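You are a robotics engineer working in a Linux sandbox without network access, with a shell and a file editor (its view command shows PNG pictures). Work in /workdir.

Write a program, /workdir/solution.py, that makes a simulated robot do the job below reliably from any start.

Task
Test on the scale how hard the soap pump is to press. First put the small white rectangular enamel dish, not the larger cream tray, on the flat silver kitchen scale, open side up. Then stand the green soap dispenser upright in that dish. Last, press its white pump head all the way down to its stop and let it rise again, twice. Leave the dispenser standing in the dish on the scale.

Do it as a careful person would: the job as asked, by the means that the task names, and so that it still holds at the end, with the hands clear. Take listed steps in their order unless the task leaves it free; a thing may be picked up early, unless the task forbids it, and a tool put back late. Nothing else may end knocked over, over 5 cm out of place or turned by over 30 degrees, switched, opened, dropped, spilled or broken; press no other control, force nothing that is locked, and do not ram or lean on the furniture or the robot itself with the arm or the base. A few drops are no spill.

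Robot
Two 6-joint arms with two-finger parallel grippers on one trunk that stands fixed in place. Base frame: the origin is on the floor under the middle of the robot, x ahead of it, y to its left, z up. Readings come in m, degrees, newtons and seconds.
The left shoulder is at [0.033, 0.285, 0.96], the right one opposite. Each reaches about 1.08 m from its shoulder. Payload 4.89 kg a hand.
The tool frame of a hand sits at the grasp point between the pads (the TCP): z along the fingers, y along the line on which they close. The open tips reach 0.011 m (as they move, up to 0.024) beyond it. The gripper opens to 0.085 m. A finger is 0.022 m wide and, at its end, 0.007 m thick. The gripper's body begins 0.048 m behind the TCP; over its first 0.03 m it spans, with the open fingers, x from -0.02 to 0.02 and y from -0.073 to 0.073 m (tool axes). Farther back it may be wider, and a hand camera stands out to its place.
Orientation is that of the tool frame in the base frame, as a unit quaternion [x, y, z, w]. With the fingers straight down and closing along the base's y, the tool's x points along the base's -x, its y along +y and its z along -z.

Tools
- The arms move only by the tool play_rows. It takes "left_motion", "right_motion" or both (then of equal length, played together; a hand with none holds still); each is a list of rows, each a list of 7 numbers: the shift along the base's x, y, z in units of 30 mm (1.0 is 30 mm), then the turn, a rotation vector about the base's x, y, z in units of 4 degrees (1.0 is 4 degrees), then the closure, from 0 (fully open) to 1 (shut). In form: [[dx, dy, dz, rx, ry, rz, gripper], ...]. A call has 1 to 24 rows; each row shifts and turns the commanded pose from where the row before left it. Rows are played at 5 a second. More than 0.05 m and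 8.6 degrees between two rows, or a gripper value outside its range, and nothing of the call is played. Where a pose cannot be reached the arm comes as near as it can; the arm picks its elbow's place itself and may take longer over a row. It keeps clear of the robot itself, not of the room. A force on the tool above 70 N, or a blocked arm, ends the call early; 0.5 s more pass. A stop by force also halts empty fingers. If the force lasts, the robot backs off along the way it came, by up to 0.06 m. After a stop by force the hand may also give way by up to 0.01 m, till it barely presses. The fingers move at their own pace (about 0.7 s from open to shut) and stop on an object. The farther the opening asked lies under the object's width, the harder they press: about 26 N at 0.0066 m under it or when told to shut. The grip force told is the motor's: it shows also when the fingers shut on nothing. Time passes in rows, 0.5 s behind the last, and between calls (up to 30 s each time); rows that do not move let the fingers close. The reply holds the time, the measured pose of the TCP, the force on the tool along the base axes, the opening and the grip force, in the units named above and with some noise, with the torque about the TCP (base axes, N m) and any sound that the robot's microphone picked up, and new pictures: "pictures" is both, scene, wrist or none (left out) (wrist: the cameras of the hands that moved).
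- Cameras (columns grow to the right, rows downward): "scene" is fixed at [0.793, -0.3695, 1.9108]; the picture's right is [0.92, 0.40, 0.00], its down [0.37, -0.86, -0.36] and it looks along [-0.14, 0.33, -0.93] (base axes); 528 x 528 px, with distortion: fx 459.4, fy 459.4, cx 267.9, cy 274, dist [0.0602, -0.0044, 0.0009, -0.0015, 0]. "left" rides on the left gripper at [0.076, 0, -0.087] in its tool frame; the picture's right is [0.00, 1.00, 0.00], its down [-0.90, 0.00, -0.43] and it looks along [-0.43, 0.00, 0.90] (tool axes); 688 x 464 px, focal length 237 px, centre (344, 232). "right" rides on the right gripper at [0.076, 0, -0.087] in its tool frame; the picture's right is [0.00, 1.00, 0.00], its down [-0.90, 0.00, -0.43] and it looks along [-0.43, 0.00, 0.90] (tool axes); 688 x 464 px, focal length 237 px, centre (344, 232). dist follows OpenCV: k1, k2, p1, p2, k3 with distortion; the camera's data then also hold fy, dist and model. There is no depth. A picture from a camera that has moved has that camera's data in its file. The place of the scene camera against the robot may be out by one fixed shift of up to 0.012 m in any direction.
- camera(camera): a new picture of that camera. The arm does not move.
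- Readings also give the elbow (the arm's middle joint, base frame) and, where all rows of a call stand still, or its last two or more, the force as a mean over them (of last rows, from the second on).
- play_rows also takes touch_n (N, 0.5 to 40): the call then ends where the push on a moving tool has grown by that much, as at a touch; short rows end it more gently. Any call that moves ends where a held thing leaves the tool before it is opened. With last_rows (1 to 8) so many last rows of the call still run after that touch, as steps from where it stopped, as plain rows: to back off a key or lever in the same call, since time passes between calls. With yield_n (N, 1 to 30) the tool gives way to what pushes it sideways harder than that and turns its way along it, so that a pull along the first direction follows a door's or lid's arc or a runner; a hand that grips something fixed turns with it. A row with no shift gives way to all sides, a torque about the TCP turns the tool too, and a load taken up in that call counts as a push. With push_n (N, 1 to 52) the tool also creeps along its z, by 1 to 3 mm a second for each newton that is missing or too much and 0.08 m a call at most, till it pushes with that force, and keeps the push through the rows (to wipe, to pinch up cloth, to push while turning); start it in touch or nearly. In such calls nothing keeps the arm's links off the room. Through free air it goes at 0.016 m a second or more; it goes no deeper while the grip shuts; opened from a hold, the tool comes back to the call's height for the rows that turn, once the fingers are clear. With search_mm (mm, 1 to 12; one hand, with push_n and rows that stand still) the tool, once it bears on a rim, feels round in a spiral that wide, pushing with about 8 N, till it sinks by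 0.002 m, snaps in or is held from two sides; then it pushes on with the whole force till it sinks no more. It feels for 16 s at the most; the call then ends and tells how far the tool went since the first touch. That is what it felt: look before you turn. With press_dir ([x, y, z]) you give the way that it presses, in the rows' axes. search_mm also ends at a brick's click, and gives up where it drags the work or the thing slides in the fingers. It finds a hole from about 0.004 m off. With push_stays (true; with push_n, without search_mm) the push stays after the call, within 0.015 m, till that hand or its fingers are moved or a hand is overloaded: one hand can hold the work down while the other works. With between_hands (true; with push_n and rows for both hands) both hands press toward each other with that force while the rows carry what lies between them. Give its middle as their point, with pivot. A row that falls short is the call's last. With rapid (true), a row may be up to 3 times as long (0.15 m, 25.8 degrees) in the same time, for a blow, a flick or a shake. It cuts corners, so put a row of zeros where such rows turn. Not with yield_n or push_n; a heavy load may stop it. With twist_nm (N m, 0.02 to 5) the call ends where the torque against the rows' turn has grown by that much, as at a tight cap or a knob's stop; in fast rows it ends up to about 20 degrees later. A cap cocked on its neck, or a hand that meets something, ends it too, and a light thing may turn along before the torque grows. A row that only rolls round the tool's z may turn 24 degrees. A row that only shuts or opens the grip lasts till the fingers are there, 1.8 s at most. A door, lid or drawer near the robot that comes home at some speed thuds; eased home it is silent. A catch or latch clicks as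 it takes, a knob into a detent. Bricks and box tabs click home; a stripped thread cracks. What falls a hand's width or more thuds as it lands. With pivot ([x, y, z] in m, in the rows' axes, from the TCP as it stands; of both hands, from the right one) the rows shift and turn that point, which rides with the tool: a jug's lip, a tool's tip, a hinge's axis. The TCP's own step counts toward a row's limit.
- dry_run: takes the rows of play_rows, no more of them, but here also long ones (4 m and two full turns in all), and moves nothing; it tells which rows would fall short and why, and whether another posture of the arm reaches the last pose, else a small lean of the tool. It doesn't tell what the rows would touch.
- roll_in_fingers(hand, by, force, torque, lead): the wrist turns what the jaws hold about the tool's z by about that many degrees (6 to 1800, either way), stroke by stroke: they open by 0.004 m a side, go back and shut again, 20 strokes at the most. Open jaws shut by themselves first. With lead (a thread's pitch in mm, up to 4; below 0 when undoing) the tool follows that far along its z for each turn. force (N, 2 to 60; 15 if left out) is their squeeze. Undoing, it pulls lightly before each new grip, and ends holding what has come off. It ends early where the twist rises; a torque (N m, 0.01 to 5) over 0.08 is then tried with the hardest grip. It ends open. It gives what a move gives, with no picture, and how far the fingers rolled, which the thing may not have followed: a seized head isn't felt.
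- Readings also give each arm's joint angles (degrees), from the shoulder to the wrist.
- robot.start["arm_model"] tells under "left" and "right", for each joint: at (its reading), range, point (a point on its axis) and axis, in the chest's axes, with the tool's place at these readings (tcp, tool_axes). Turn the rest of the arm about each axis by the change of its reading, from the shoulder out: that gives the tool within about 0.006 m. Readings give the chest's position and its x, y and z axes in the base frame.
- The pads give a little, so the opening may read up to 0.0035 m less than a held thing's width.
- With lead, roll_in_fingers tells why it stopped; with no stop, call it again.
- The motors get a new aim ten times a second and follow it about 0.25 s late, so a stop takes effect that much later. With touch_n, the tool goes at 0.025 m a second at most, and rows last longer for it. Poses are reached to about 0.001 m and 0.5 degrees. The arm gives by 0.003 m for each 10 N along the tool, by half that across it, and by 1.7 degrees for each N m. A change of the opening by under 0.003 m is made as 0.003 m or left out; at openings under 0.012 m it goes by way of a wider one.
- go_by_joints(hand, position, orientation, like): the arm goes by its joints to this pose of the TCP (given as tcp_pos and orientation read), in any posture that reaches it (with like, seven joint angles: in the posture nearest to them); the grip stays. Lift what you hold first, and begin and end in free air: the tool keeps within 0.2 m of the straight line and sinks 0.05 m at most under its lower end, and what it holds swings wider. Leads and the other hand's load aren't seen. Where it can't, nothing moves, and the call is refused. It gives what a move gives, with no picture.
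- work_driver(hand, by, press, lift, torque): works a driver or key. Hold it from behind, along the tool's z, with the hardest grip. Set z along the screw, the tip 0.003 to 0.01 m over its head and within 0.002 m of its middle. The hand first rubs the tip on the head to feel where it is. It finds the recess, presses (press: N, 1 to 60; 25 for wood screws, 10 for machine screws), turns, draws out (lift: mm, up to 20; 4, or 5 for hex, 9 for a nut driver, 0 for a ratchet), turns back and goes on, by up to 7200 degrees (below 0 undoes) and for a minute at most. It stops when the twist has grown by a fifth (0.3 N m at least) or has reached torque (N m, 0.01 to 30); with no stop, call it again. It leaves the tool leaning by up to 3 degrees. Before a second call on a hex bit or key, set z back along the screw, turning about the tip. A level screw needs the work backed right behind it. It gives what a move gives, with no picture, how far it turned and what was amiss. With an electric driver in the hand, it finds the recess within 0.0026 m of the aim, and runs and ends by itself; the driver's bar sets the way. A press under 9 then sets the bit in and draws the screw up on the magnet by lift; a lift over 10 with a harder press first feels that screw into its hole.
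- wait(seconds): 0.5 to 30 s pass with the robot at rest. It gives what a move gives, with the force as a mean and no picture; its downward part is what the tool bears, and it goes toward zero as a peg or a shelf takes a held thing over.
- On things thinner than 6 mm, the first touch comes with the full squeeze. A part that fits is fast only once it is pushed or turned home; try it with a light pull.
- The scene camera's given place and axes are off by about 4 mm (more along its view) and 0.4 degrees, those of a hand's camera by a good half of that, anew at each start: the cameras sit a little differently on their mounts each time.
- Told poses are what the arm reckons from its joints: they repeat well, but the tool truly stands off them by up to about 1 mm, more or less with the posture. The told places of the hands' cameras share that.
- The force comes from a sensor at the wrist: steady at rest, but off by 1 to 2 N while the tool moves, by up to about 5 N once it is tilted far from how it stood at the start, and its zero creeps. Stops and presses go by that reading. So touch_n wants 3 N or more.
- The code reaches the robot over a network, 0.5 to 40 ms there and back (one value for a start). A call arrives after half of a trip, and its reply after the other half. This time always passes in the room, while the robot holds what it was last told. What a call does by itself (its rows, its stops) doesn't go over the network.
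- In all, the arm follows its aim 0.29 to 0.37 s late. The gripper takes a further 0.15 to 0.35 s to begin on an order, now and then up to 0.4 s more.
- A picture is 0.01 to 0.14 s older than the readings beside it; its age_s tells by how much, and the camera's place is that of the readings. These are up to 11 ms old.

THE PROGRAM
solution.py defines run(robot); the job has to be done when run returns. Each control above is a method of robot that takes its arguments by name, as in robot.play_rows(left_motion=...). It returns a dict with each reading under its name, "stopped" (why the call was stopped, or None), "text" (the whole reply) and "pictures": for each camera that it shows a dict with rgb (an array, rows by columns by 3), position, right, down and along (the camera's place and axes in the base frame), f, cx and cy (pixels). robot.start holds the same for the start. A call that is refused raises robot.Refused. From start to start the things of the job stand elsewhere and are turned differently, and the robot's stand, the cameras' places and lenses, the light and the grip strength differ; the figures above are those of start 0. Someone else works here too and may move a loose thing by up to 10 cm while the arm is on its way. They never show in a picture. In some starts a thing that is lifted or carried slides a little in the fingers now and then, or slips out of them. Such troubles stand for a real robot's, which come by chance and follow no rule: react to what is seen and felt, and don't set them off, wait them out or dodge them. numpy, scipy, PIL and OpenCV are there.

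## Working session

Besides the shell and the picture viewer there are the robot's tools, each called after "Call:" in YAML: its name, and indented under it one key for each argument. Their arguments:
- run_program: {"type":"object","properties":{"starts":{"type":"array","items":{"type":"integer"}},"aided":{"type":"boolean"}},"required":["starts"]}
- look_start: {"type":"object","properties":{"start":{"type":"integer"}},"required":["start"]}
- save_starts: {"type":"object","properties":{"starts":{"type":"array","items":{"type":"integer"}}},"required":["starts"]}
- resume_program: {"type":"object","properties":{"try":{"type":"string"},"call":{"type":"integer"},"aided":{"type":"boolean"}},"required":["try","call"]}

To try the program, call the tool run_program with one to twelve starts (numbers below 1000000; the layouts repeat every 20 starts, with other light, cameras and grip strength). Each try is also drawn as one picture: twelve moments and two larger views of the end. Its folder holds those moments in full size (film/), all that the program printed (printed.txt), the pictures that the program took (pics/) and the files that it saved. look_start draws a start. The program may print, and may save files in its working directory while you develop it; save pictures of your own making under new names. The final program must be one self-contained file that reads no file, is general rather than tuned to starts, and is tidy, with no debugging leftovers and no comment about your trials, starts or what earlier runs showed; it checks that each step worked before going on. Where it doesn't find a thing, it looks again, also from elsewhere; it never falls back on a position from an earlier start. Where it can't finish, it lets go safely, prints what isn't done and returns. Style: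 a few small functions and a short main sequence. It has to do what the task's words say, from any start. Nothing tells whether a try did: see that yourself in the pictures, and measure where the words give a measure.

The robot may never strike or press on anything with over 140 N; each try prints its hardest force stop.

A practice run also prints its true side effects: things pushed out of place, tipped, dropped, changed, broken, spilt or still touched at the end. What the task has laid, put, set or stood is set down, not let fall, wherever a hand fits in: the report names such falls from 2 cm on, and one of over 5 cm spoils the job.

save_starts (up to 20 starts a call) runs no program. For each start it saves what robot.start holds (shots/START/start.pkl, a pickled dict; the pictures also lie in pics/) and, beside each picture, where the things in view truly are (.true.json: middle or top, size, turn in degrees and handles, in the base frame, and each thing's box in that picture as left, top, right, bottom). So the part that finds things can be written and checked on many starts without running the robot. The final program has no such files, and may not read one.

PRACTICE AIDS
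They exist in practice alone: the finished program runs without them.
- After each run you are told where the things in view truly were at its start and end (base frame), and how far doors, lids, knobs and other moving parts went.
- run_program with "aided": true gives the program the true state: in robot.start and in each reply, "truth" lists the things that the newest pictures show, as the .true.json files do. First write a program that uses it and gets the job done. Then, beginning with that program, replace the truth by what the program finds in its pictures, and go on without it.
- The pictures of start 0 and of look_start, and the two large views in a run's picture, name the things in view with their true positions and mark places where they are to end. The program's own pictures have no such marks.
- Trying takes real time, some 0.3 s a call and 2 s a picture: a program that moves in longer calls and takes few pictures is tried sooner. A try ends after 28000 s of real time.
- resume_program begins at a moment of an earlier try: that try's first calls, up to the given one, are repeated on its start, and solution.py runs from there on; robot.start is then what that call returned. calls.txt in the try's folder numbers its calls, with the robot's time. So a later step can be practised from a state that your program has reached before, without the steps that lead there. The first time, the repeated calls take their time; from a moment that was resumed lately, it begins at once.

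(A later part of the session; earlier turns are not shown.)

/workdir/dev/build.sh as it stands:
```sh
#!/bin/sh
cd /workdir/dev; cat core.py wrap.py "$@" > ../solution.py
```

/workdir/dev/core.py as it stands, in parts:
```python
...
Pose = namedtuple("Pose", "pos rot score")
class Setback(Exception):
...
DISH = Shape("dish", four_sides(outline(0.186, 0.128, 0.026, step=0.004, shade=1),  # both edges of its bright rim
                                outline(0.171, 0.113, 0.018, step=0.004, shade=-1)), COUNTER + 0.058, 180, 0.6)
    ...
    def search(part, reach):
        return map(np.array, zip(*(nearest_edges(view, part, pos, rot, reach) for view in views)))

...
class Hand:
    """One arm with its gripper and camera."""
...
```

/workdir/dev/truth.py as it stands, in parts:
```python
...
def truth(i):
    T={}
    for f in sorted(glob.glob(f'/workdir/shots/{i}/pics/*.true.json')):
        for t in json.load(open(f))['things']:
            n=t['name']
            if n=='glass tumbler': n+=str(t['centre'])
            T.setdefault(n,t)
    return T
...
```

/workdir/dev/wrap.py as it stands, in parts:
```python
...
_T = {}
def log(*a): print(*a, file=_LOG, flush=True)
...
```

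Call:
run_program:
  starts: [110,111,112,113,114,115,116,117,118,119,120,121]

```text
start 110: the program ran to its end; ended at 189 s after 100 calls; force stops 0; side effects: none; picture: runs/031_start110/film.png
truly, at the start (base frame, m): white enamel dish middle [0.77, -0.293, 0.883], turned -91.0 degrees; kitchen scale pan top [0.698, 0.13, 0.868], turned -90.0 degrees; soap dispenser middle [0.857, 0.246, 0.918], turned 36.0 degrees; soap dispenser pump middle [0.849, 0.24, 1.008], slid to -0.0 (shut 0.0, open 0.013); kitchen scale middle [0.68, 0.13, 0.859], turned -90.0 degrees; kitchen scale tare button middle [0.594, 0.075, 0.869], slid to -0.0 (shut 0.0, open 0.002); glass tumbler middle [0.596, -0.218, 0.901], turned -90.0 degrees
truly, at the end (base frame, m): white enamel dish middle [0.699, 0.125, 0.891], turned -89.0 degrees; kitchen scale pan top [0.698, 0.13, 0.868], turned -90.0 degrees; soap dispenser middle [0.694, 0.124, 0.94], turned 6.0 degrees; soap dispenser pump middle [0.684, 0.123, 1.03], slid to -0.0 (shut 0.0, open 0.013); glass tumbler middle [0.602, -0.304, 0.901], turned -90.0 degrees; glass tumbler middle [0.596, -0.218, 0.901], turned -90.0 degrees
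truly, parts that move: soap dispenser pump slides from 0 (shut) to 13 (open) mm: -0 at the start, -0 to 13 on the way, -0 at the end; kitchen scale tare button slides from 0 (shut) to 2 (open) mm: -0 at the start, -0 to -0 on the way, -0 at the end; top linen unit drawer slides from 0 (shut) to 495 (open) mm: 0 at the start, 0 to 0 on the way, 0 at the end; blue spray trigger turns from 0 (shut) to 20 (open) degrees: -0 at the start, -0 to -0 on the way, -0 at the end; tap spout turns from 0 (shut) to -55 (open) degrees: 0 at the start, 0 to 0 on the way, 0 at the end; tap lever turns from 0 (shut) to 50 (open) degrees: 0 at the start, 0 to 0 on the way, 0 at the end; water heat dial turns from 0 (shut) to 120 (open) degrees: 0 at the start, 0 to 0 on the way, 0 at the end; warm water key slides from 0 (shut) to 3 (open) mm: -0 at the start, -0 to -0 on the way, -0 at the end
Done. The pump reached its stop at no more than 20 N.

start 111: the program ran to its end; ended at 203 s after 111 calls; force stops 0; side effects: none; picture: runs/031_start111/film.png
truly, at the start (base frame, m): white enamel dish middle [0.82, -0.393, 0.883], turned -91.0 degrees; kitchen scale pan top [0.748, 0.03, 0.868], turned -90.0 degrees; soap dispenser middle [0.715, 0.342, 0.918], turned 57.0 degrees; soap dispenser pump middle [0.71, 0.334, 1.008], slid to -0.0 (shut 0.0, open 0.013); kitchen scale tare button middle [0.644, -0.025, 0.869], slid to -0.0 (shut 0.0, open 0.002); glass tumbler middle [0.646, -0.318, 0.901], turned -90.0 degrees
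truly, at the end (base frame, m): white enamel dish middle [0.749, 0.027, 0.891], turned -90.0 degrees; kitchen scale pan top [0.748, 0.03, 0.868], turned -90.0 degrees; soap dispenser middle [0.751, 0.024, 0.94], turned 6.0 degrees; soap dispenser pump middle [0.741, 0.023, 1.03], slid to -0.0 (shut 0.0, open 0.013); glass tumbler middle [0.652, -0.404, 0.901], turned -90.0 degrees; glass tumbler middle [0.646, -0.318, 0.901], turned -90.0 degrees
truly, parts that move: soap dispenser pump slides from 0 (shut) to 13 (open) mm: -0 at the start, -0 to 13 on the way, -0 at the end; kitchen scale tare button slides from 0 (shut) to 2 (open) mm: -0 at the start, -0 to -0 on the way, -0 at the end; top linen unit drawer slides from 0 (shut) to 495 (open) mm: 0 at the start, 0 to 0 on the way, 0 at the end; blue spray trigger turns from 0 (shut) to 20 (open) degrees: -0 at the start, -0 to -0 on the way, -0 at the end; green spray trigger turns from 0 (shut) to 20 (open) degrees: -0 at the start, -0 to -0 on the way, -0 at the end; tap spout turns from 0 (shut) to -55 (open) degrees: 0 at the start, 0 to 0 on the way, 0 at the end; tap lever turns from 0 (shut) to 50 (open) degrees: 0 at the start, 0 to 0 on the way, 0 at the end; water heat dial turns from 0 (shut) to 120 (open) degrees: 0 at the start, 0 to 0 on the way, 0 at the end
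Done. The pump reached its stop at no more than 20 N.

start 112: the program ran to its end; ended at 201 s after 98 calls; force stops 0; side effects: none; picture: runs/031_start112/film.png
truly, at the start (base frame, m): white enamel dish middle [0.77, -0.343, 0.883], turned -91.0 degrees; kitchen scale pan top [0.698, 0.08, 0.868], turned -90.0 degrees; soap dispenser middle [0.767, 0.403, 0.918], turned -71.0 degrees; soap dispenser pump middle [0.764, 0.412, 1.008], slid to -0.0 (shut 0.0, open 0.013); glass tumbler middle [0.596, -0.268, 0.901], turned -90.0 degrees; kitchen scale tare button middle [0.594, 0.025, 0.869], slid to -0.0 (shut 0.0, open 0.002); glass tumbler middle [0.603, -0.354, 0.901], turned -90.0 degrees; tall white cup middle [0.736, -0.165, 0.909], turned -90.0 degrees; kitchen scale middle [0.68, 0.08, 0.859], turned -90.0 degrees
truly, at the end (base frame, m): white enamel dish middle [0.7, 0.073, 0.891], turned -90.0 degrees; kitchen scale pan top [0.698, 0.08, 0.868], turned -90.0 degrees; soap dispenser middle [0.696, 0.066, 0.94], turned -2.0 degrees; soap dispenser pump middle [0.686, 0.067, 1.03], slid to -0.0 (shut 0.0, open 0.013); glass tumbler middle [0.603, -0.354, 0.901], turned -90.0 degrees; glass tumbler middle [0.596, -0.268, 0.901], turned -90.0 degrees
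truly, parts that move: soap dispenser pump slides from 0 (shut) to 13 (open) mm: -0 at the start, -0 to 13 on the way, -0 at the end; kitchen scale tare button slides from 0 (shut) to 2 (open) mm: -0 at the start, -0 to -0 on the way, -0 at the end; top linen unit drawer slides from 0 (shut) to 495 (open) mm: 0 at the start, 0 to 0 on the way, 0 at the end; blue spray trigger turns from 0 (shut) to 20 (open) degrees: -0 at the start, -0 to -0 on the way, -0 at the end; green spray trigger turns from 0 (shut) to 20 (open) degrees: -0 at the start, -0 to -0 on the way, -0 at the end; tap spout turns from 0 (shut) to -55 (open) degrees: 0 at the start, 0 to 0 on the way, 0 at the end; tap lever turns from 0 (shut) to 50 (open) degrees: 0 at the start, 0 to 0 on the way, 0 at the end; water heat dial turns from 0 (shut) to 120 (open) degrees: 0 at the start, 0 to 0 on the way, 0 at the end
Done. The pump reached its stop at no more than 20 N.

start 113: the program ran to its end; ended at 199 s after 97 calls; force stops 0; side effects: none; picture: runs/031_start113/film.png
truly, at the start (base frame, m): white enamel dish middle [0.72, -0.343, 0.883], turned -91.0 degrees; kitchen scale pan top [0.648, 0.08, 0.868], turned -90.0 degrees; soap dispenser middle [0.496, 0.352, 0.918], turned 129.0 degrees; soap dispenser pump middle [0.502, 0.344, 1.008], slid to -0.0 (shut 0.0, open 0.013); glass tumbler middle [0.546, -0.268, 0.901], turned -90.0 degrees; tall white cup middle [0.686, -0.165, 0.909], turned -90.0 degrees; glass tumbler middle [0.552, -0.354, 0.901], turned -90.0 degrees; kitchen scale tare button middle [0.544, 0.025, 0.869], slid to -0.0 (shut 0.0, open 0.002)
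truly, at the end (base frame, m): white enamel dish middle [0.649, 0.075, 0.891], turned -90.0 degrees; kitchen scale pan top [0.648, 0.08, 0.868], turned -90.0 degrees; soap dispenser middle [0.646, 0.074, 0.94], turned 170.0 degrees; soap dispenser pump middle [0.656, 0.072, 1.03], slid to -0.0 (shut 0.0, open 0.013); glass tumbler middle [0.552, -0.354, 0.901], turned -90.0 degrees; glass tumbler middle [0.546, -0.268, 0.901], turned -90.0 degrees; tap spout middle [0.81, -0.576, 1.194], turned to 0.0 degrees (shut 0.0, open -55.0)
truly, parts that move: soap dispenser pump slides from 0 (shut) to 13 (open) mm: -0 at the start, -0 to 13 on the way, -0 at the end; kitchen scale tare button slides from 0 (shut) to 2 (open) mm: -0 at the start, -0 to -0 on the way, -0 at the end; tap spout turns from 0 (shut) to -55 (open) degrees: 0 at the start, 0 to 0 on the way, 0 at the end; top linen unit drawer slides from 0 (shut) to 495 (open) mm: 0 at the start, 0 to 0 on the way, 0 at the end; water heat dial turns from 0 (shut) to 120 (open) degrees: 0 at the start, 0 to 0 on the way, 0 at the end; blue spray trigger turns from 0 (shut) to 20 (open) degrees: -0 at the start, -0 to -0 on the way, -0 at the end; green spray trigger turns from 0 (shut) to 20 (open) degrees: -0 at the start, -0 to -0 on the way, -0 at the end; tap lever turns from 0 (shut) to 50 (open) degrees: 0 at the start, 0 to 0 on the way, 0 at the end
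Done. The pump reached its stop at no more than 20 N.

start 114: the program ran to its end; ended at 198 s after 110 calls; force stops 0; side effects: none; picture: runs/031_start114/film.png
truly, at the start (base frame, m): white enamel dish middle [0.77, -0.393, 0.883], turned -91.0 degrees; kitchen scale pan top [0.698, 0.03, 0.868], turned -90.0 degrees; soap dispenser middle [0.538, 0.291, 0.918], turned -39.0 degrees; soap dispenser pump middle [0.53, 0.297, 1.008], slid to -0.0 (shut 0.0, open 0.013); glass tumbler middle [0.596, -0.318, 0.901], turned -90.0 degrees; glass tumbler middle [0.602, -0.404, 0.901], turned -90.0 degrees
truly, at the end (base frame, m): white enamel dish middle [0.699, 0.028, 0.891], turned -90.0 degrees; kitchen scale pan top [0.698, 0.03, 0.868], turned -90.0 degrees; soap dispenser middle [0.701, 0.026, 0.94], turned -5.0 degrees; soap dispenser pump middle [0.691, 0.027, 1.03], slid to -0.0 (shut 0.0, open 0.013); glass tumbler middle [0.602, -0.404, 0.901], turned -90.0 degrees; glass tumbler middle [0.596, -0.318, 0.901], turned -90.0 degrees
truly, parts that move: soap dispenser pump slides from 0 (shut) to 13 (open) mm: -0 at the start, -0 to 13 on the way, -0 at the end; kitchen scale tare button slides from 0 (shut) to 2 (open) mm: -0 at the start, -0 to -0 on the way, -0 at the end; top linen unit drawer slides from 0 (shut) to 495 (open) mm: 0 at the start, 0 to 0 on the way, 0 at the end; blue spray trigger turns from 0 (shut) to 20 (open) degrees: -0 at the start, -0 to -0 on the way, -0 at the end; tap spout turns from 0 (shut) to -55 (open) degrees: 0 at the start, 0 to 0 on the way, 0 at the end; tap lever turns from 0 (shut) to 50 (open) degrees: 0 at the start, 0 to 0 on the way, 0 at the end; water heat dial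 turns from 0 (shut) to 120 (open) degrees: 0 at the start, 0 to 0 on the way, 0 at the end; rinse water key slides from 0 (shut) to 3 (open) mm: -0 at the start, -0 to -0 on the way, -0 at the end
Done. The pump reached its stop at no more than 20 N.

start 115: the program ran to its end; ended at 197 s after 98 calls; force stops 0; side effects: none; picture: runs/031_start115/film.png
truly, at the start (base frame, m): white enamel dish middle [0.72, -0.343, 0.883], turned -91.0 degrees; kitchen scale pan top [0.648, 0.08, 0.868], turned -90.0 degrees; soap dispenser middle [0.487, 0.359, 0.918], turned 54.0 degrees; soap dispenser pump middle [0.481, 0.351, 1.008], slid to -0.0 (shut 0.0, open 0.013); glass tumbler middle [0.546, -0.268, 0.901], turned -90.0 degrees; kitchen scale middle [0.63, 0.08, 0.859], turned -90.0 degrees; kitchen scale tare button middle [0.544, 0.025, 0.869], slid to -0.0 (shut 0.0, open 0.002)
truly, at the end (base frame, m): white enamel dish middle [0.65, 0.077, 0.891], turned -90.0 degrees; kitchen scale pan top [0.648, 0.08, 0.868], turned -90.0 degrees; soap dispenser middle [0.649, 0.078, 0.94], turned 6.0 degrees; soap dispenser pump middle [0.639, 0.076, 1.03], slid to -0.0 (shut 0.0, open 0.013); glass tumbler middle [0.553, -0.354, 0.901], turned -90.0 degrees; glass tumbler middle [0.546, -0.268, 0.901], turned -90.0 degrees; tap spout middle [0.81, -0.576, 1.194], turned to 0.0 degrees (shut 0.0, open -55.0)
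truly, parts that move: soap dispenser pump slides from 0 (shut) to 13 (open) mm: -0 at the start, -0 to 13 on the way, -0 at the end; kitchen scale tare button slides from 0 (shut) to 2 (open) mm: -0 at the start, -0 to -0 on the way, -0 at the end; tap spout turns from 0 (shut) to -55 (open) degrees: 0 at the start, 0 to 0 on the way, 0 at the end; top linen unit drawer slides from 0 (shut) to 495 (open) mm: 0 at the start, 0 to 0 on the way, 0 at the end; blue spray trigger turns from 0 (shut) to 20 (open) degrees: -0 at the start, -0 to -0 on the way, -0 at the end; tap lever turns from 0 (shut) to 50 (open) degrees: 0 at the start, 0 to 0 on the way, 0 at the end; water heat dial turns from 0 (shut) to 120 (open) degrees: 0 at the start, 0 to 0 on the way, 0 at the end; rinse water key slides from 0 (shut) to 3 (open) mm: -0 at the start, -0 to -0 on the way, -0 at the end
Done. The pump reached its stop at no more than 20 N.

start 116: the program ran to its end; ended at 198 s after 96 calls; force stops 0; side effects: none; picture: runs/031_start116/film.png
truly, at the start (base frame, m): white enamel dish middle [0.82, -0.293, 0.883], turned -91.0 degrees; kitchen scale pan top [0.748, 0.13, 0.868], turned -90.0 degrees; soap dispenser middle [0.738, 0.354, 0.918], turned -25.0 degrees; soap dispenser pump middle [0.729, 0.358, 1.008], slid to -0.0 (shut 0.0, open 0.013)
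truly, at the end (base frame, m): white enamel dish middle [0.749, 0.127, 0.891], turned -70.0 degrees; kitchen scale pan top [0.748, 0.13, 0.868], turned -90.0 degrees; soap dispenser middle [0.743, 0.129, 0.94], turned 20.0 degrees; soap dispenser pump middle [0.734, 0.125, 1.03], slid to -0.0 (shut 0.0, open 0.013); glass tumbler middle [0.652, -0.304, 0.901], turned -90.0 degrees; glass tumbler middle [0.646, -0.218, 0.901], turned -90.0 degrees
truly, parts that move: soap dispenser pump slides from 0 (shut) to 13 (open) mm: -0 at the start, -0 to 13 on the way, -0 at the end; kitchen scale tare button slides from 0 (shut) to 2 (open) mm: -0 at the start, -0 to -0 on the way, -0 at the end; top linen unit drawer slides from 0 (shut) to 495 (open) mm: 0 at the start, 0 to 0 on the way, 0 at the end; blue spray trigger turns from 0 (shut) to 20 (open) degrees: -0 at the start, -0 to -0 on the way, -0 at the end; green spray trigger turns from 0 (shut) to 20 (open) degrees: -0 at the start, -0 to -0 on the way, -0 at the end; tap spout turns from 0 (shut) to -55 (open) degrees: 0 at the start, 0 to 0 on the way, 0 at the end; tap lever turns from 0 (shut) to 50 (open) degrees: 0 at the start, 0 to 0 on the way, 0 at the end; water heat dial turns from 0 (shut) to 120 (open) degrees: 0 at the start, 0 to 0 on the way, 0 at the end
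Done. The pump reached its stop at no more than 16 N.

start 117: the program ran to its end; ended at 411 s after 276 calls; force stops 0; side effects: none; picture: runs/031_start117/film.png
truly, at the start (base frame, m): white enamel dish middle [0.82, -0.393, 0.883], turned -91.0 degrees; kitchen scale pan top [0.748, 0.03, 0.868], turned -90.0 degrees; soap dispenser middle [0.758, 0.203, 0.918], turned 24.0 degrees; soap dispenser pump middle [0.749, 0.199, 1.008], slid to -0.0 (shut 0.0, open 0.013); glass tumbler middle [0.646, -0.318, 0.901], turned -90.0 degrees
truly, at the end (base frame, m): white enamel dish middle [0.75, 0.026, 0.891], turned -90.0 degrees; kitchen scale pan top [0.748, 0.03, 0.868], turned -90.0 degrees; soap dispenser middle [0.747, 0.026, 0.94], turned 0.0 degrees; soap dispenser pump middle [0.737, 0.026, 1.03], slid to -0.0 (shut 0.0, open 0.013); glass tumbler middle [0.652, -0.404, 0.901], turned -90.0 degrees; glass tumbler middle [0.646, -0.318, 0.901], turned -90.0 degrees
truly, parts that move: soap dispenser pump slides from 0 (shut) to 13 (open) mm: -0 at the start, -0 to 13 on the way, -0 at the end; kitchen scale tare button slides from 0 (shut) to 2 (open) mm: -0 at the start, -0 to -0 on the way, -0 at the end; top linen unit drawer slides from 0 (shut) to 495 (open) mm: 0 at the start, 0 to 0 on the way, 0 at the end; blue spray trigger turns from 0 (shut) to 20 (open) degrees: -0 at the start, -0 to -0 on the way, -0 at the end; tap spout turns from 0 (shut) to -55 (open) degrees: 0 at the start, 0 to 0 on the way, 0 at the end; tap lever turns from 0 (shut) to 50 (open) degrees: 0 at the start, 0 to 0 on the way, 0 at the end; water heat dial turns from 0 (shut) to 120 (open) degrees: 0 at the start, 0 to 0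 on the way, 0 at the end; rinse water key slides from 0 (shut) to 3 (open) mm: -0 at the start, -0 to -0 on the way, -0 at the end
Setback in standing the dispenser in the dish: the dispenser slipped out of the fingers.
Setback in standing the dispenser in the dish: the left hand did not get through.
Setback in standing the dispenser in the dish: the dispenser had fallen over and was stood up again.
Setback in standing the dispenser in the dish: the dispenser slipped out of the fingers.
Done. The pump reached its stop at no more than 16 N.

start 118: the program ran to its end; ended at 198 s after 131 calls; force stops 0; side effects: none; picture: runs/031_start118/film.png
truly, at the start (base frame, m): white enamel dish middle [0.72, -0.343, 0.883], turned -91.0 degrees; kitchen scale pan top [0.648, 0.08, 0.868], turned -90.0 degrees; soap dispenser middle [0.783, 0.385, 0.918], turned 6.0 degrees; soap dispenser pump middle [0.773, 0.384, 1.008], slid to -0.0 (shut 0.0, open 0.013); glass tumbler middle [0.546, -0.268, 0.901], turned -90.0 degrees; glass tumbler middle [0.552, -0.354, 0.901], turned -90.0 degrees; tall white cup middle [0.686, -0.165, 0.909], turned -90.0 degrees; wire draining rack middle [0.673, -0.32, 0.853], turned -90.0 degrees; cream enamel tray middle [0.717, -0.318, 0.877], turned -89.0 degrees; tall white cup middle [0.786, -0.165, 0.909], turned -90.0 degrees; kitchen scale tare button middle [0.544, 0.025, 0.869], slid to -0.0 (shut 0.0, open 0.002); kitchen scale middle [0.63, 0.08, 0.859], turned -90.0 degrees
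truly, at the end (base frame, m): white enamel dish middle [0.648, 0.079, 0.891], turned -90.0 degrees; kitchen scale pan top [0.648, 0.08, 0.868], turned -90.0 degrees; soap dispenser middle [0.649, 0.083, 0.94], turned -1.0 degrees; soap dispenser pump middle [0.639, 0.083, 1.03], slid to -0.0 (shut 0.0, open 0.013); glass tumbler middle [0.552, -0.354, 0.901], turned -90.0 degrees; glass tumbler middle [0.546, -0.268, 0.901], turned -90.0 degrees; tap spout middle [0.81, -0.576, 1.194], turned to 0.0 degrees (shut 0.0, open -55.0)
truly, parts that move: soap dispenser pump slides from 0 (shut) to 13 (open) mm: -0 at the start, -0 to 13 on the way, -0 at the end; kitchen scale tare button slides from 0 (shut) to 2 (open) mm: -0 at the start, -0 to -0 on the way, -0 at the end; tap spout turns from 0 (shut) to -55 (open) degrees: 0 at the start, 0 to 0 on the way, 0 at the end; top linen unit drawer slides from 0 (shut) to 495 (open) mm: 0 at the start, 0 to 0 on the way, 0 at the end; water heat dial turns from 0 (shut) to 120 (open) degrees: 0 at the start, 0 to 0 on the way, 0 at the end; blue spray trigger turns from 0 (shut) to 20 (open) degrees: -0 at the start, -0 to -0 on the way, -0 at the end; pure water key slides from 0 (shut) to 3 (open) mm: -0 at the start, -0 to -0 on the way, -0 at the end; tap lever turns from 0 (shut) to 50 (open) degrees: 0 at the start, 0 to 0 on the way, 0 at the end
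Done. The pump reached its stop at no more than 20 N.

start 119: the program ran to its end; ended at 197 s after 107 calls; force stops 0; side effects: none; picture: runs/031_start119/film.png
truly, at the start (base frame, m): white enamel dish middle [0.77, -0.343, 0.883], turned -91.0 degrees; kitchen scale pan top [0.698, 0.08, 0.868], turned -90.0 degrees; soap dispenser middle [0.615, 0.314, 0.918], turned -133.0 degrees; soap dispenser pump middle [0.622, 0.321, 1.008], slid to -0.0 (shut 0.0, open 0.013); glass tumbler middle [0.596, -0.268, 0.901], turned -90.0 degrees; glass tumbler middle [0.602, -0.354, 0.901], turned -90.0 degrees; tall white cup middle [0.736, -0.165, 0.909], turned -90.0 degrees; kitchen scale tare button middle [0.594, 0.025, 0.869], slid to -0.0 (shut 0.0, open 0.002)
truly, at the end (base frame, m): white enamel dish middle [0.699, 0.077, 0.891], turned -90.0 degrees; kitchen scale pan top [0.698, 0.08, 0.868], turned -90.0 degrees; soap dispenser middle [0.7, 0.077, 0.94], turned -176.0 degrees; soap dispenser pump middle [0.71, 0.077, 1.03], slid to -0.0 (shut 0.0, open 0.013); glass tumbler middle [0.602, -0.354, 0.901], turned -90.0 degrees; glass tumbler middle [0.596, -0.268, 0.901], turned -90.0 degrees
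truly, parts that move: soap dispenser pump slides from 0 (shut) to 13 (open) mm: -0 at the start, -0 to 13 on the way, -0 at the end; kitchen scale tare button slides from 0 (shut) to 2 (open) mm: -0 at the start, -0 to -0 on the way, -0 at the end; top linen unit drawer slides from 0 (shut) to 495 (open) mm: 0 at the start, 0 to 0 on the way, 0 at the end; tap spout turns from 0 (shut) to -55 (open) degrees: 0 at the start, 0 to 0 on the way, 0 at the end; blue spray trigger turns from 0 (shut) to 20 (open) degrees: -0 at the start, -0 to -0 on the way, -0 at the end; tap lever turns from 0 (shut) to 50 (open) degrees: 0 at the start, 0 to 0 on the way, 0 at the end; water heat dial turns from 0 (shut) to 120 (open) degrees: 0 at the start, 0 to 0 on the way, 0 at the end; rinse water key slides from 0 (shut) to 3 (open) mm: -0 at the start, -0 to -0 on the way, -0 at the end
Done. The pump reached its stop at no more than 20 N.

start 120: the program ran to its end; ended at 191 s after 104 calls; force stops 0; side effects: none; picture: runs/031_start120/film.png
truly, at the start (base frame, m): white enamel dish middle [0.77, -0.343, 0.883], turned -91.0 degrees; kitchen scale pan top [0.698, 0.08, 0.868], turned -90.0 degrees; soap dispenser middle [0.868, 0.283, 0.918], turned -57.0 degrees; soap dispenser pump middle [0.863, 0.291, 1.008], slid to -0.0 (shut 0.0, open 0.013); glass tumbler middle [0.596, -0.268, 0.901], turned -90.0 degrees; glass tumbler middle [0.602, -0.354, 0.901], turned -90.0 degrees; tall white cup middle [0.736, -0.165, 0.909], turned -90.0 degrees; wire draining rack middle [0.723, -0.32, 0.853], turned -90.0 degrees
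truly, at the end (base frame, m): white enamel dish middle [0.699, 0.076, 0.891], turned -90.0 degrees; kitchen scale pan top [0.698, 0.08, 0.868], turned -90.0 degrees; soap dispenser middle [0.7, 0.072, 0.94], turned -3.0 degrees; soap dispenser pump middle [0.691, 0.073, 1.03], slid to -0.0 (shut 0.0, open 0.013); glass tumbler middle [0.602, -0.354, 0.901], turned -90.0 degrees; glass tumbler middle [0.596, -0.268, 0.901], turned -90.0 degrees
truly, parts that move: soap dispenser pump slides from 0 (shut) to 13 (open) mm: -0 at the start, -0 to 13 on the way, -0 at the end; kitchen scale tare button slides from 0 (shut) to 2 (open) mm: -0 at the start, -0 to -0 on the way, -0 at the end; top linen unit drawer slides from 0 (shut) to 495 (open) mm: 0 at the start, 0 to 0 on the way, 0 at the end; water heat dial turns from 0 (shut) to 120 (open) degrees: 0 at the start, 0 to 0 on the way, 0 at the end; blue spray trigger turns from 0 (shut) to 20 (open) degrees: -0 at the start, -0 to -0 on the way, -0 at the end; tap spout turns from 0 (shut) to -55 (open) degrees: 0 at the start, 0 to 0 on the way, 0 at the end; tap lever turns from 0 (shut) to 50 (open) degrees: 0 at the start, 0 to 0 on the way, 0 at the end; warm water key slides from 0 (shut) to 3 (open) mm: -0 at the start, -0 to -0 on the way, -0 at the end
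Done. The pump reached its stop at no more than 20 N.

start 121: the program ran to its end; ended at 201 s after 98 calls; force stops 0; side effects: none; picture: runs/031_start121/film.png
truly, at the start (base frame, m): white enamel dish middle [0.77, -0.293, 0.883], turned -91.0 degrees; kitchen scale pan top [0.698, 0.13, 0.868], turned -90.0 degrees; soap dispenser middle [0.762, 0.279, 0.918], turned 136.0 degrees; soap dispenser pump middle [0.769, 0.272, 1.008], slid to -0.0 (shut 0.0, open 0.013); glass tumbler middle [0.596, -0.218, 0.901], turned -90.0 degrees; glass tumbler middle [0.603, -0.304, 0.901], turned -90.0 degrees; tall white cup middle [0.736, -0.115, 0.909], turned -90.0 degrees; kitchen scale tare button middle [0.594, 0.075, 0.869], slid to -0.0 (shut 0.0, open 0.002); wire draining rack middle [0.723, -0.27, 0.853], turned -90.0 degrees; cream enamel tray middle [0.767, -0.268, 0.877], turned -89.0 degrees
truly, at the end (base frame, m): white enamel dish middle [0.7, 0.128, 0.891], turned -90.0 degrees; kitchen scale pan top [0.698, 0.13, 0.868], turned -90.0 degrees; soap dispenser middle [0.696, 0.127, 0.94], turned 175.0 degrees; soap dispenser pump middle [0.706, 0.126, 1.03], slid to -0.0 (shut 0.0, open 0.013); glass tumbler middle [0.603, -0.304, 0.901], turned -90.0 degrees; glass tumbler middle [0.596, -0.218, 0.901], turned -90.0 degrees
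truly, parts that move: soap dispenser pump slides from 0 (shut) to 13 (open) mm: -0 at the start, -0 to 13 on the way, -0 at the end; kitchen scale tare button slides from 0 (shut) to 2 (open) mm: -0 at the start, -0 to -0 on the way, -0 at the end; top linen unit drawer slides from 0 (shut) to 495 (open) mm: 0 at the start, 0 to 0 on the way, 0 at the end; water heat dial turns from 0 (shut) to 120 (open) degrees: 0 at the start, 0 to 0 on the way, 0 at the end; blue spray trigger turns from 0 (shut) to 20 (open) degrees: -0 at the start, -0 to -0 on the way, -0 at the end; pure water key slides from 0 (shut) to 3 (open) mm: -0 at the start, -0 to -0 on the way, -0 at the end; warm water key slides from 0 (shut) to 3 (open) mm: -0 at the start, -0 to -0 on the way, -0 at the end; rinse water key slides from 0 (shut) to 3 (open) mm: -0 at the start, -0 to -0 on the way, -0 at the end
Done. The pump reached its stop at no more than 20 N.
```

```bash
cd /workdir; awk 'f||/dry/{n+=/dry/; f=1} n>=2' runs/031_start117/log.txt | grep -vE "pic |spot_outline|g 0.08|dry" | cut -c1-150 | head -125
```

```text
      refit_dispenser bottle [761, 202, 850] h23 t0 s0.85
 95 98s l [759, 201, 1049] F [-0.4, -0.2, 0.3] g 0.0593   
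 96 102s l [760, 202, 974] F [-0.3, -0.1, 0.4] g 0.0593 {'touch_n': 6}  
 97 104s l [760, 202, 974] F [0.3, 0.3, 0.1] g 0.0304   
 98 107s l [761, 202, 1014] F [0.1, 0.2, -2.8] g 0.0304 {'touch_n': 15}  
 99 109s l [762, 202, 1072] F [-0.2, -0.3, -0.1] g 0.0  stopped in row 8 (left hand): the held thing left the tool; the commanded pose is now the  
!!!! the dispenser slipped out of the fingers
100 110s l [761, 202, 1072] F [-0.1, -0.4, 0.1] g 0.0   
101 112s l [761, 202, 1090] F [0.2, -0.1, -0.4] g 0.0   
      spot_dispenser bottle [749, 225, 874] h34 t95 s0.91
      refit_dispenser bottle [750, 227, 871] h37 t94 s0.91
128 144s l [650, 369, 930] F [0.4, -2.4, -2.7] g 0.0593   
129 149s l [670, 332, 872] F [-0.2, -1.9, -1.8] g 0.0593 {'touch_n': 6} stopped in row 18 (left hand): the force on the tool changed by as much as was
130 151s l [670, 333, 876] F [-4.4, -1.3, 7.3] g 0.0304   
131 152s l [669, 334, 893] F [0.8, -1.7, -3.5] g 0.0304 {'touch_n': 15}  
132 155s l [670, 332, 924] F [0.3, -1.2, -2.2] g 0.0304 {'touch_n': 15}  
133 158s l [710, 343, 947] F [0.6, -0.4, -1.9] g 0.0304 {'touch_n': 15}  
134 160s l [746, 332, 966] F [-0.7, 0.0, -1.7] g 0.0304 {'touch_n': 15}  
135 163s l [764, 307, 991] F [-0.1, -0.5, -1.6] g 0.0304 {'touch_n': 15}  
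136 164s l [764, 288, 1004] F [-0.5, -0.8, 2.3] g 0.0117 {'touch_n': 15} stopped in row 4 (left hand): the held thing left the tool; the commanded pos
!!!! the left hand did not get through
137 166s l [764, 288, 1003] F [-0.2, -0.6, 2.3] g 0.0   
138 168s l [763, 288, 1090] F [-0.1, -1.1, 1.5] g 0.0   
      spot_dispenser bottle [749, 274, 875] h-29 t93 s0.91
      refit_dispenser bottle [748, 274, 873] h-29 t93 s0.86
165 197s l [827, 414, 944] F [0.3, -0.3, -1.5] g 0.0601   
166 201s l [811, 388, 876] F [0.1, -0.3, -1.7] g 0.0601 {'touch_n': 6}  
167 203s l [811, 388, 876] F [0.9, -0.2, 0.3] g 0.0304   
168 206s l [812, 390, 901] F [0.7, 0.0, -2.7] g 0.0304 {'touch_n': 15}  
169 208s l [810, 389, 928] F [-0.2, -0.7, -1.4] g 0.0304 {'touch_n': 15}  
170 210s l [822, 370, 950] F [0.2, -1.3, -0.3] g 0.0304 {'touch_n': 15}  
171 212s l [824, 351, 968] F [0.7, -1.3, -0.1] g 0.0304 {'touch_n': 15}  
172 214s l [819, 331, 992] F [0.4, -1.6, -1.5] g 0.0304 {'touch_n': 15}  
173 216s l [803, 316, 1010] F [-0.2, -1.6, -1.1] g 0.0304 {'touch_n': 15}  
174 218s l [783, 309, 1023] F [0.3, -2.5, -2.0] g 0.0304 {'touch_n': 15}  
175 220s l [759, 310, 1030] F [0.1, -2.8, -2.2] g 0.0304 {'touch_n': 15}  
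176 223s l [759, 310, 1094] F [0.2, -2.5, -2.6] g 0.0304   
177 225s l [741, 248, 1094] F [0.0, -3.0, -2.5] g 0.0304   
      in-hand bottle [743, 249, 962] h-79 t9 s0.82
179 227s l [726, 250, 1094] F [-0.3, -3.4, -2.3] g 0.0304   
180 232s l [727, 250, 1055] F [-0.7, -2.6, -2.0] g 0.0304 {'touch_n': 3}  
181 238s l [727, 250, 1014] F [-0.3, -2.7, -1.5] g 0.0304 {'touch_n': 3}  
182 242s l [726, 250, 982] F [0.4, -3.0, 1.2] g 0.0304 {'touch_n': 3} stopped in row 21 (left hand): the force on the tool changed by as much as was a
183 244s l [726, 250, 982] F [-0.2, -2.9, 0.9] g 0.0601   
184 247s l [668, 250, 993] F [-0.1, -3.3, 0.4] g 0.0601   
185 249s l [668, 250, 1090] F [-0.4, -2.4, -0.3] g 0.0601   
      spot_dispenser bottle [761, 247, 850] h-90 t0 s0.87
      refit_dispenser bottle [758, 247, 850] h89 t0 s0.81
207 278s l [762, 247, 1049] F [1.0, -0.8, 0.1] g 0.0601   
208 282s l [757, 247, 974] F [-0.7, -0.5, 0.4] g 0.0601 {'touch_n': 6}  
209 284s l [757, 247, 974] F [1.1, -0.4, 0.7] g 0.0304   
210 287s l [758, 248, 1013] F [0.3, -0.7, -3.0] g 0.0304 {'touch_n': 15}  
211 290s l [759, 217, 1015] F [0.9, 0.2, -2.6] g 0.0304   
212 293s l [759, 217, 1088] F [0.4, -0.9, -0.2] g 0.0  stopped in row 11 (left hand): the held thing left the tool; the commanded pose is now the 
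!!!! the dispenser slipped out of the fingers
213 294s l [759, 216, 1088] F [0.2, -0.5, -0.1] g 0.0   
      spot_dispenser bottle [756, 201, 850] h-5 t0 s0.92
      refit_dispenser bottle [758, 200, 850] h-5 t0 s0.86
231 321s l [757, 200, 1049] F [0.4, -0.5, 0.6] g 0.0601   
232 326s l [758, 200, 974] F [0.0, -0.6, 0.2] g 0.0601 {'touch_n': 6}  
233 328s l [758, 200, 974] F [0.2, 0.1, 0.2] g 0.0304   
234 330s l [758, 200, 1013] F [0.3, -0.6, -3.1] g 0.0304 {'touch_n': 15}  
235 333s l [758, 201, 1088] F [0.7, -0.8, -3.2] g 0.0304   
236 337s l [750, 26, 1087] F [0.5, 0.2, -3.0] g 0.0304   
      in-hand bottle [749, 27, 951] h2 t2 s0.92
239 339s l [744, 29, 1087] F [0.5, -0.8, -3.1] g 0.0304   
240 345s l [744, 28, 1048] F [0.6, -1.2, -2.7] g 0.0304 {'touch_n': 3}  
241 350s l [744, 28, 1008] F [0.4, -0.8, -2.3] g 0.0304 {'touch_n': 3}  
242 352s l [745, 28, 997] F [-0.2, -0.5, -2.1] g 0.0304 {'touch_n': 3} stopped in row 9 (left hand): the force on the tool changed by as much as was a
243 354s l [745, 28, 997] F [0.6, -0.6, -0.3] g 0.0304   
244 356s l [745, 28, 996] F [0.4, -0.7, 0.3] g 0.0601   
245 358s l [743, 30, 1055] F [0.1, -0.7, -0.5] g 0.0601   
246 360s l [742, 30, 1090] F [0.2, -0.8, -0.3] g 0.0601   
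      spot_dispenser bottle [747, 25, 871] h1 t0 s0.90
      refit_dispenser bottle [750, 25, 871] h1 t0 s0.79
253 370s l [748, 25, 1080] F [-0.1, -0.6, -0.2] g 0.0   
254 371s l [750, 24, 1066] F [0.0, -1.0, -0.4] g 0.0   
255 373s l [749, 24, 1059] F [0.9, -0.3, 2.2] g 0.0 {'touch_n': 3} stopped in row 8 (left hand): the force on the tool changed by as much as was asked
256 375s l [749, 25, 1052] F [0.4, -0.8, 10.0] g 0.0 {'push_n': 12}  
257 378s l [750, 24, 1048] F [-0.4, -0.7, 14.7] g 0.0 {'push_n': 16}  
258 380s l [750, 24, 1048] F [-0.4, -0.3, 18.9] g 0.0 {'push_n': 20}  
259 382s l [749, 24, 1052] F [1.0, -1.4, 9.1] g 0.0   
260 383s l [750, 24, 1057] F [-0.2, -0.4, 3.8] g 0.0   
261 385s l [750, 24, 1077] F [0.1, -0.8, -0.8] g 0.0   
262 387s l [748, 25, 1080] F [0.3, -0.7, -0.2] g 0.0   
      refit_dispenser bottle [750, 24, 871] h-0 t0 s0.79
264 388s l [750, 24, 1067] F [-0.1, -0.8, 0.0] g 0.0   
265 390s l [750, 24, 1059] F [0.4, -0.9, 1.7] g 0.0 {'touch_n': 3} stopped in row 8 (left hand): the force on the tool changed by as much as was asked
266 393s l [750, 24, 1052] F [-0.1, -0.1, 9.4] g 0.0 {'push_n': 12}  
267 395s l [750, 24, 1048] F [-0.8, 0.2, 14.9] g 0.0 {'push_n': 16}  
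268 397s l [750, 24, 1048] F [-0.7, -0.1, 20.5] g 0.0 {'push_n': 20}  
269 399s l [750, 24, 1053] F [0.2, -0.7, 9.1] g 0.0   
270 400s l [750, 24, 1056] F [0.5, -1.5, 5.0] g 0.0   
271 402s l [750, 24, 1078] F [0.3, -0.7, -0.7] g 0.0   
      spot_dispenser bottle [748, 24, 871] h-1 t0 s0.90
cpu 32.401918576999996
```

```bash
cd /workdir; python - <<'E'
import glob,re,sys,numpy as np
sys.path.insert(0,'dev')
from truth import truth
n=0
for d in sorted(glob.glob('runs/0[0-3]*_start*')):
    try: L=open(d+'/log.txt').read()
    except: continue
    k=int(d.split('start')[1])%20; T=truth(k)
    m=re.search(r'(?:spot_dispenser|refit_dispenser) bottle \[(.*?)\]',L)
    if not m: continue
    n+=1
    p=np.array(eval(m[1]))/1000; e=np.hypot(*(p[:2]-T['soap dispenser']['centre'][:2]))
    if e>0.008: print(d,round(e,3))
    if 'has moved' in L: print(d,'moved msg')
print(n)
E
grep -l "has moved" runs/*/printed.txt; cat dev/truth.py | head -20
```

```text
runs/011_start16 moved msg
runs/011_start17 moved msg
runs/011_start19 moved msg
runs/011_start21 moved msg
74
runs/011_start16/printed.txt
runs/011_start17/printed.txt
runs/011_start19/printed.txt
runs/011_start21/printed.txt
runs/019_start105/printed.txt
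import json,glob,pickle
def truth(i):
    T={}
    for f in sorted(glob.glob(f'/workdir/shots/{i}/pics/*.true.json')):
        for t in json.load(open(f))['things']:
            n=t['name']
            if n=='glass tumbler': n+=str(t['centre'])
            T.setdefault(n,t)
    return T
if __name__=='__main__':
  for i in range(20):
    T=truth(i); s=pickle.load(open(f'/workdir/shots/{i}/start.pkl','rb'))
    print(i,'chest',s['chest position'],s['chest axes'][0],s['left_tcp_pos'],s['right_tcp_pos'],s['pictures']['scene']['position'])
    for n,t in T.items():
        print('   ',n[:19],t.get('centre',t.get('top')),t.get('size'),t.get('yaw'),t.get('tilt'),t.get('foot_top_z',t.get('handles')))
```

```bash
cd /workdir/dev; cat > stale.py <<'E'

# ---- development only: stale beliefs, as if a thing had been moved after it was seen
_MODES = {(0.868, 0.283): 'bottle5', (0.762, 0.279): 'bottle2', (0.617, 0.364): 'dish', (0.688, 0.396): 'scale',
          (0.794, 0.23): 'way', (0.703, 0.289): 'dishon', (0.842, 0.21): 'left'}
_once = set()
def _mode(m):
    if _state['mode'] == m and m not in _once:
        _once.add(m); log('INJECT', m); return True
_state = {}
_main0 = _main
def _main(robot):
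    _state['mode'] = _MODES.get(tuple(_T['soap dispenser']['centre'][:2])); _main0(robot)
def _sh(p, d): return Pose(p.pos + d, p.rot, p.score)
_fd = find_dispenser
def find_dispenser(*a):
    p = _fd(*a)
    return _sh(p, [-0.04, 0.05, 0]) if _mode('bottle5') else _sh(p, [0.015, -0.015, 0]) if _mode('bottle2') else p
_fo = find_outline; _cnt = [0]
def find_outline(hand, shape, *a):
    p, v = _fo(hand, shape, *a); _cnt[0] += shape is DISH
    return (_sh(p, [0.01, 0.04, 0]) if _cnt[0] == 2 and _mode('dish') else p), v
_fs = find_scale
def find_scale(*a):
    p, v = _fs(*a)
    return (_sh(p, [0.06, -0.04, 0]) if _mode('scale') else p), v
_iw = in_the_way
def in_the_way(*a): return _mode('way') or _iw(*a)
_ds = dish_step
def dish_step(*a):
    p = _ds(*a)
    return _sh(p, [-0.03, 0.05, 0]) if _mode('dishon') else p
_pd = put_dish_on_scale
def put_dish_on_scale(hand, dish, scale):
    global check_unmoved
    if not _mode('left'): return _pd(hand, dish, scale)
    cu, sd = check_unmoved, Hand.set_down
    check_unmoved = lambda *a: None
    Hand.set_down = lambda self, h, leeway: sd(self, h - 0.018, leeway)
    try: return _pd(hand, dish, _sh(scale, [-0.04, 0.18, 0]))
    finally: check_unmoved, Hand.set_down = cu, sd
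E
./build.sh stale.py
```

```text
(no output)
```

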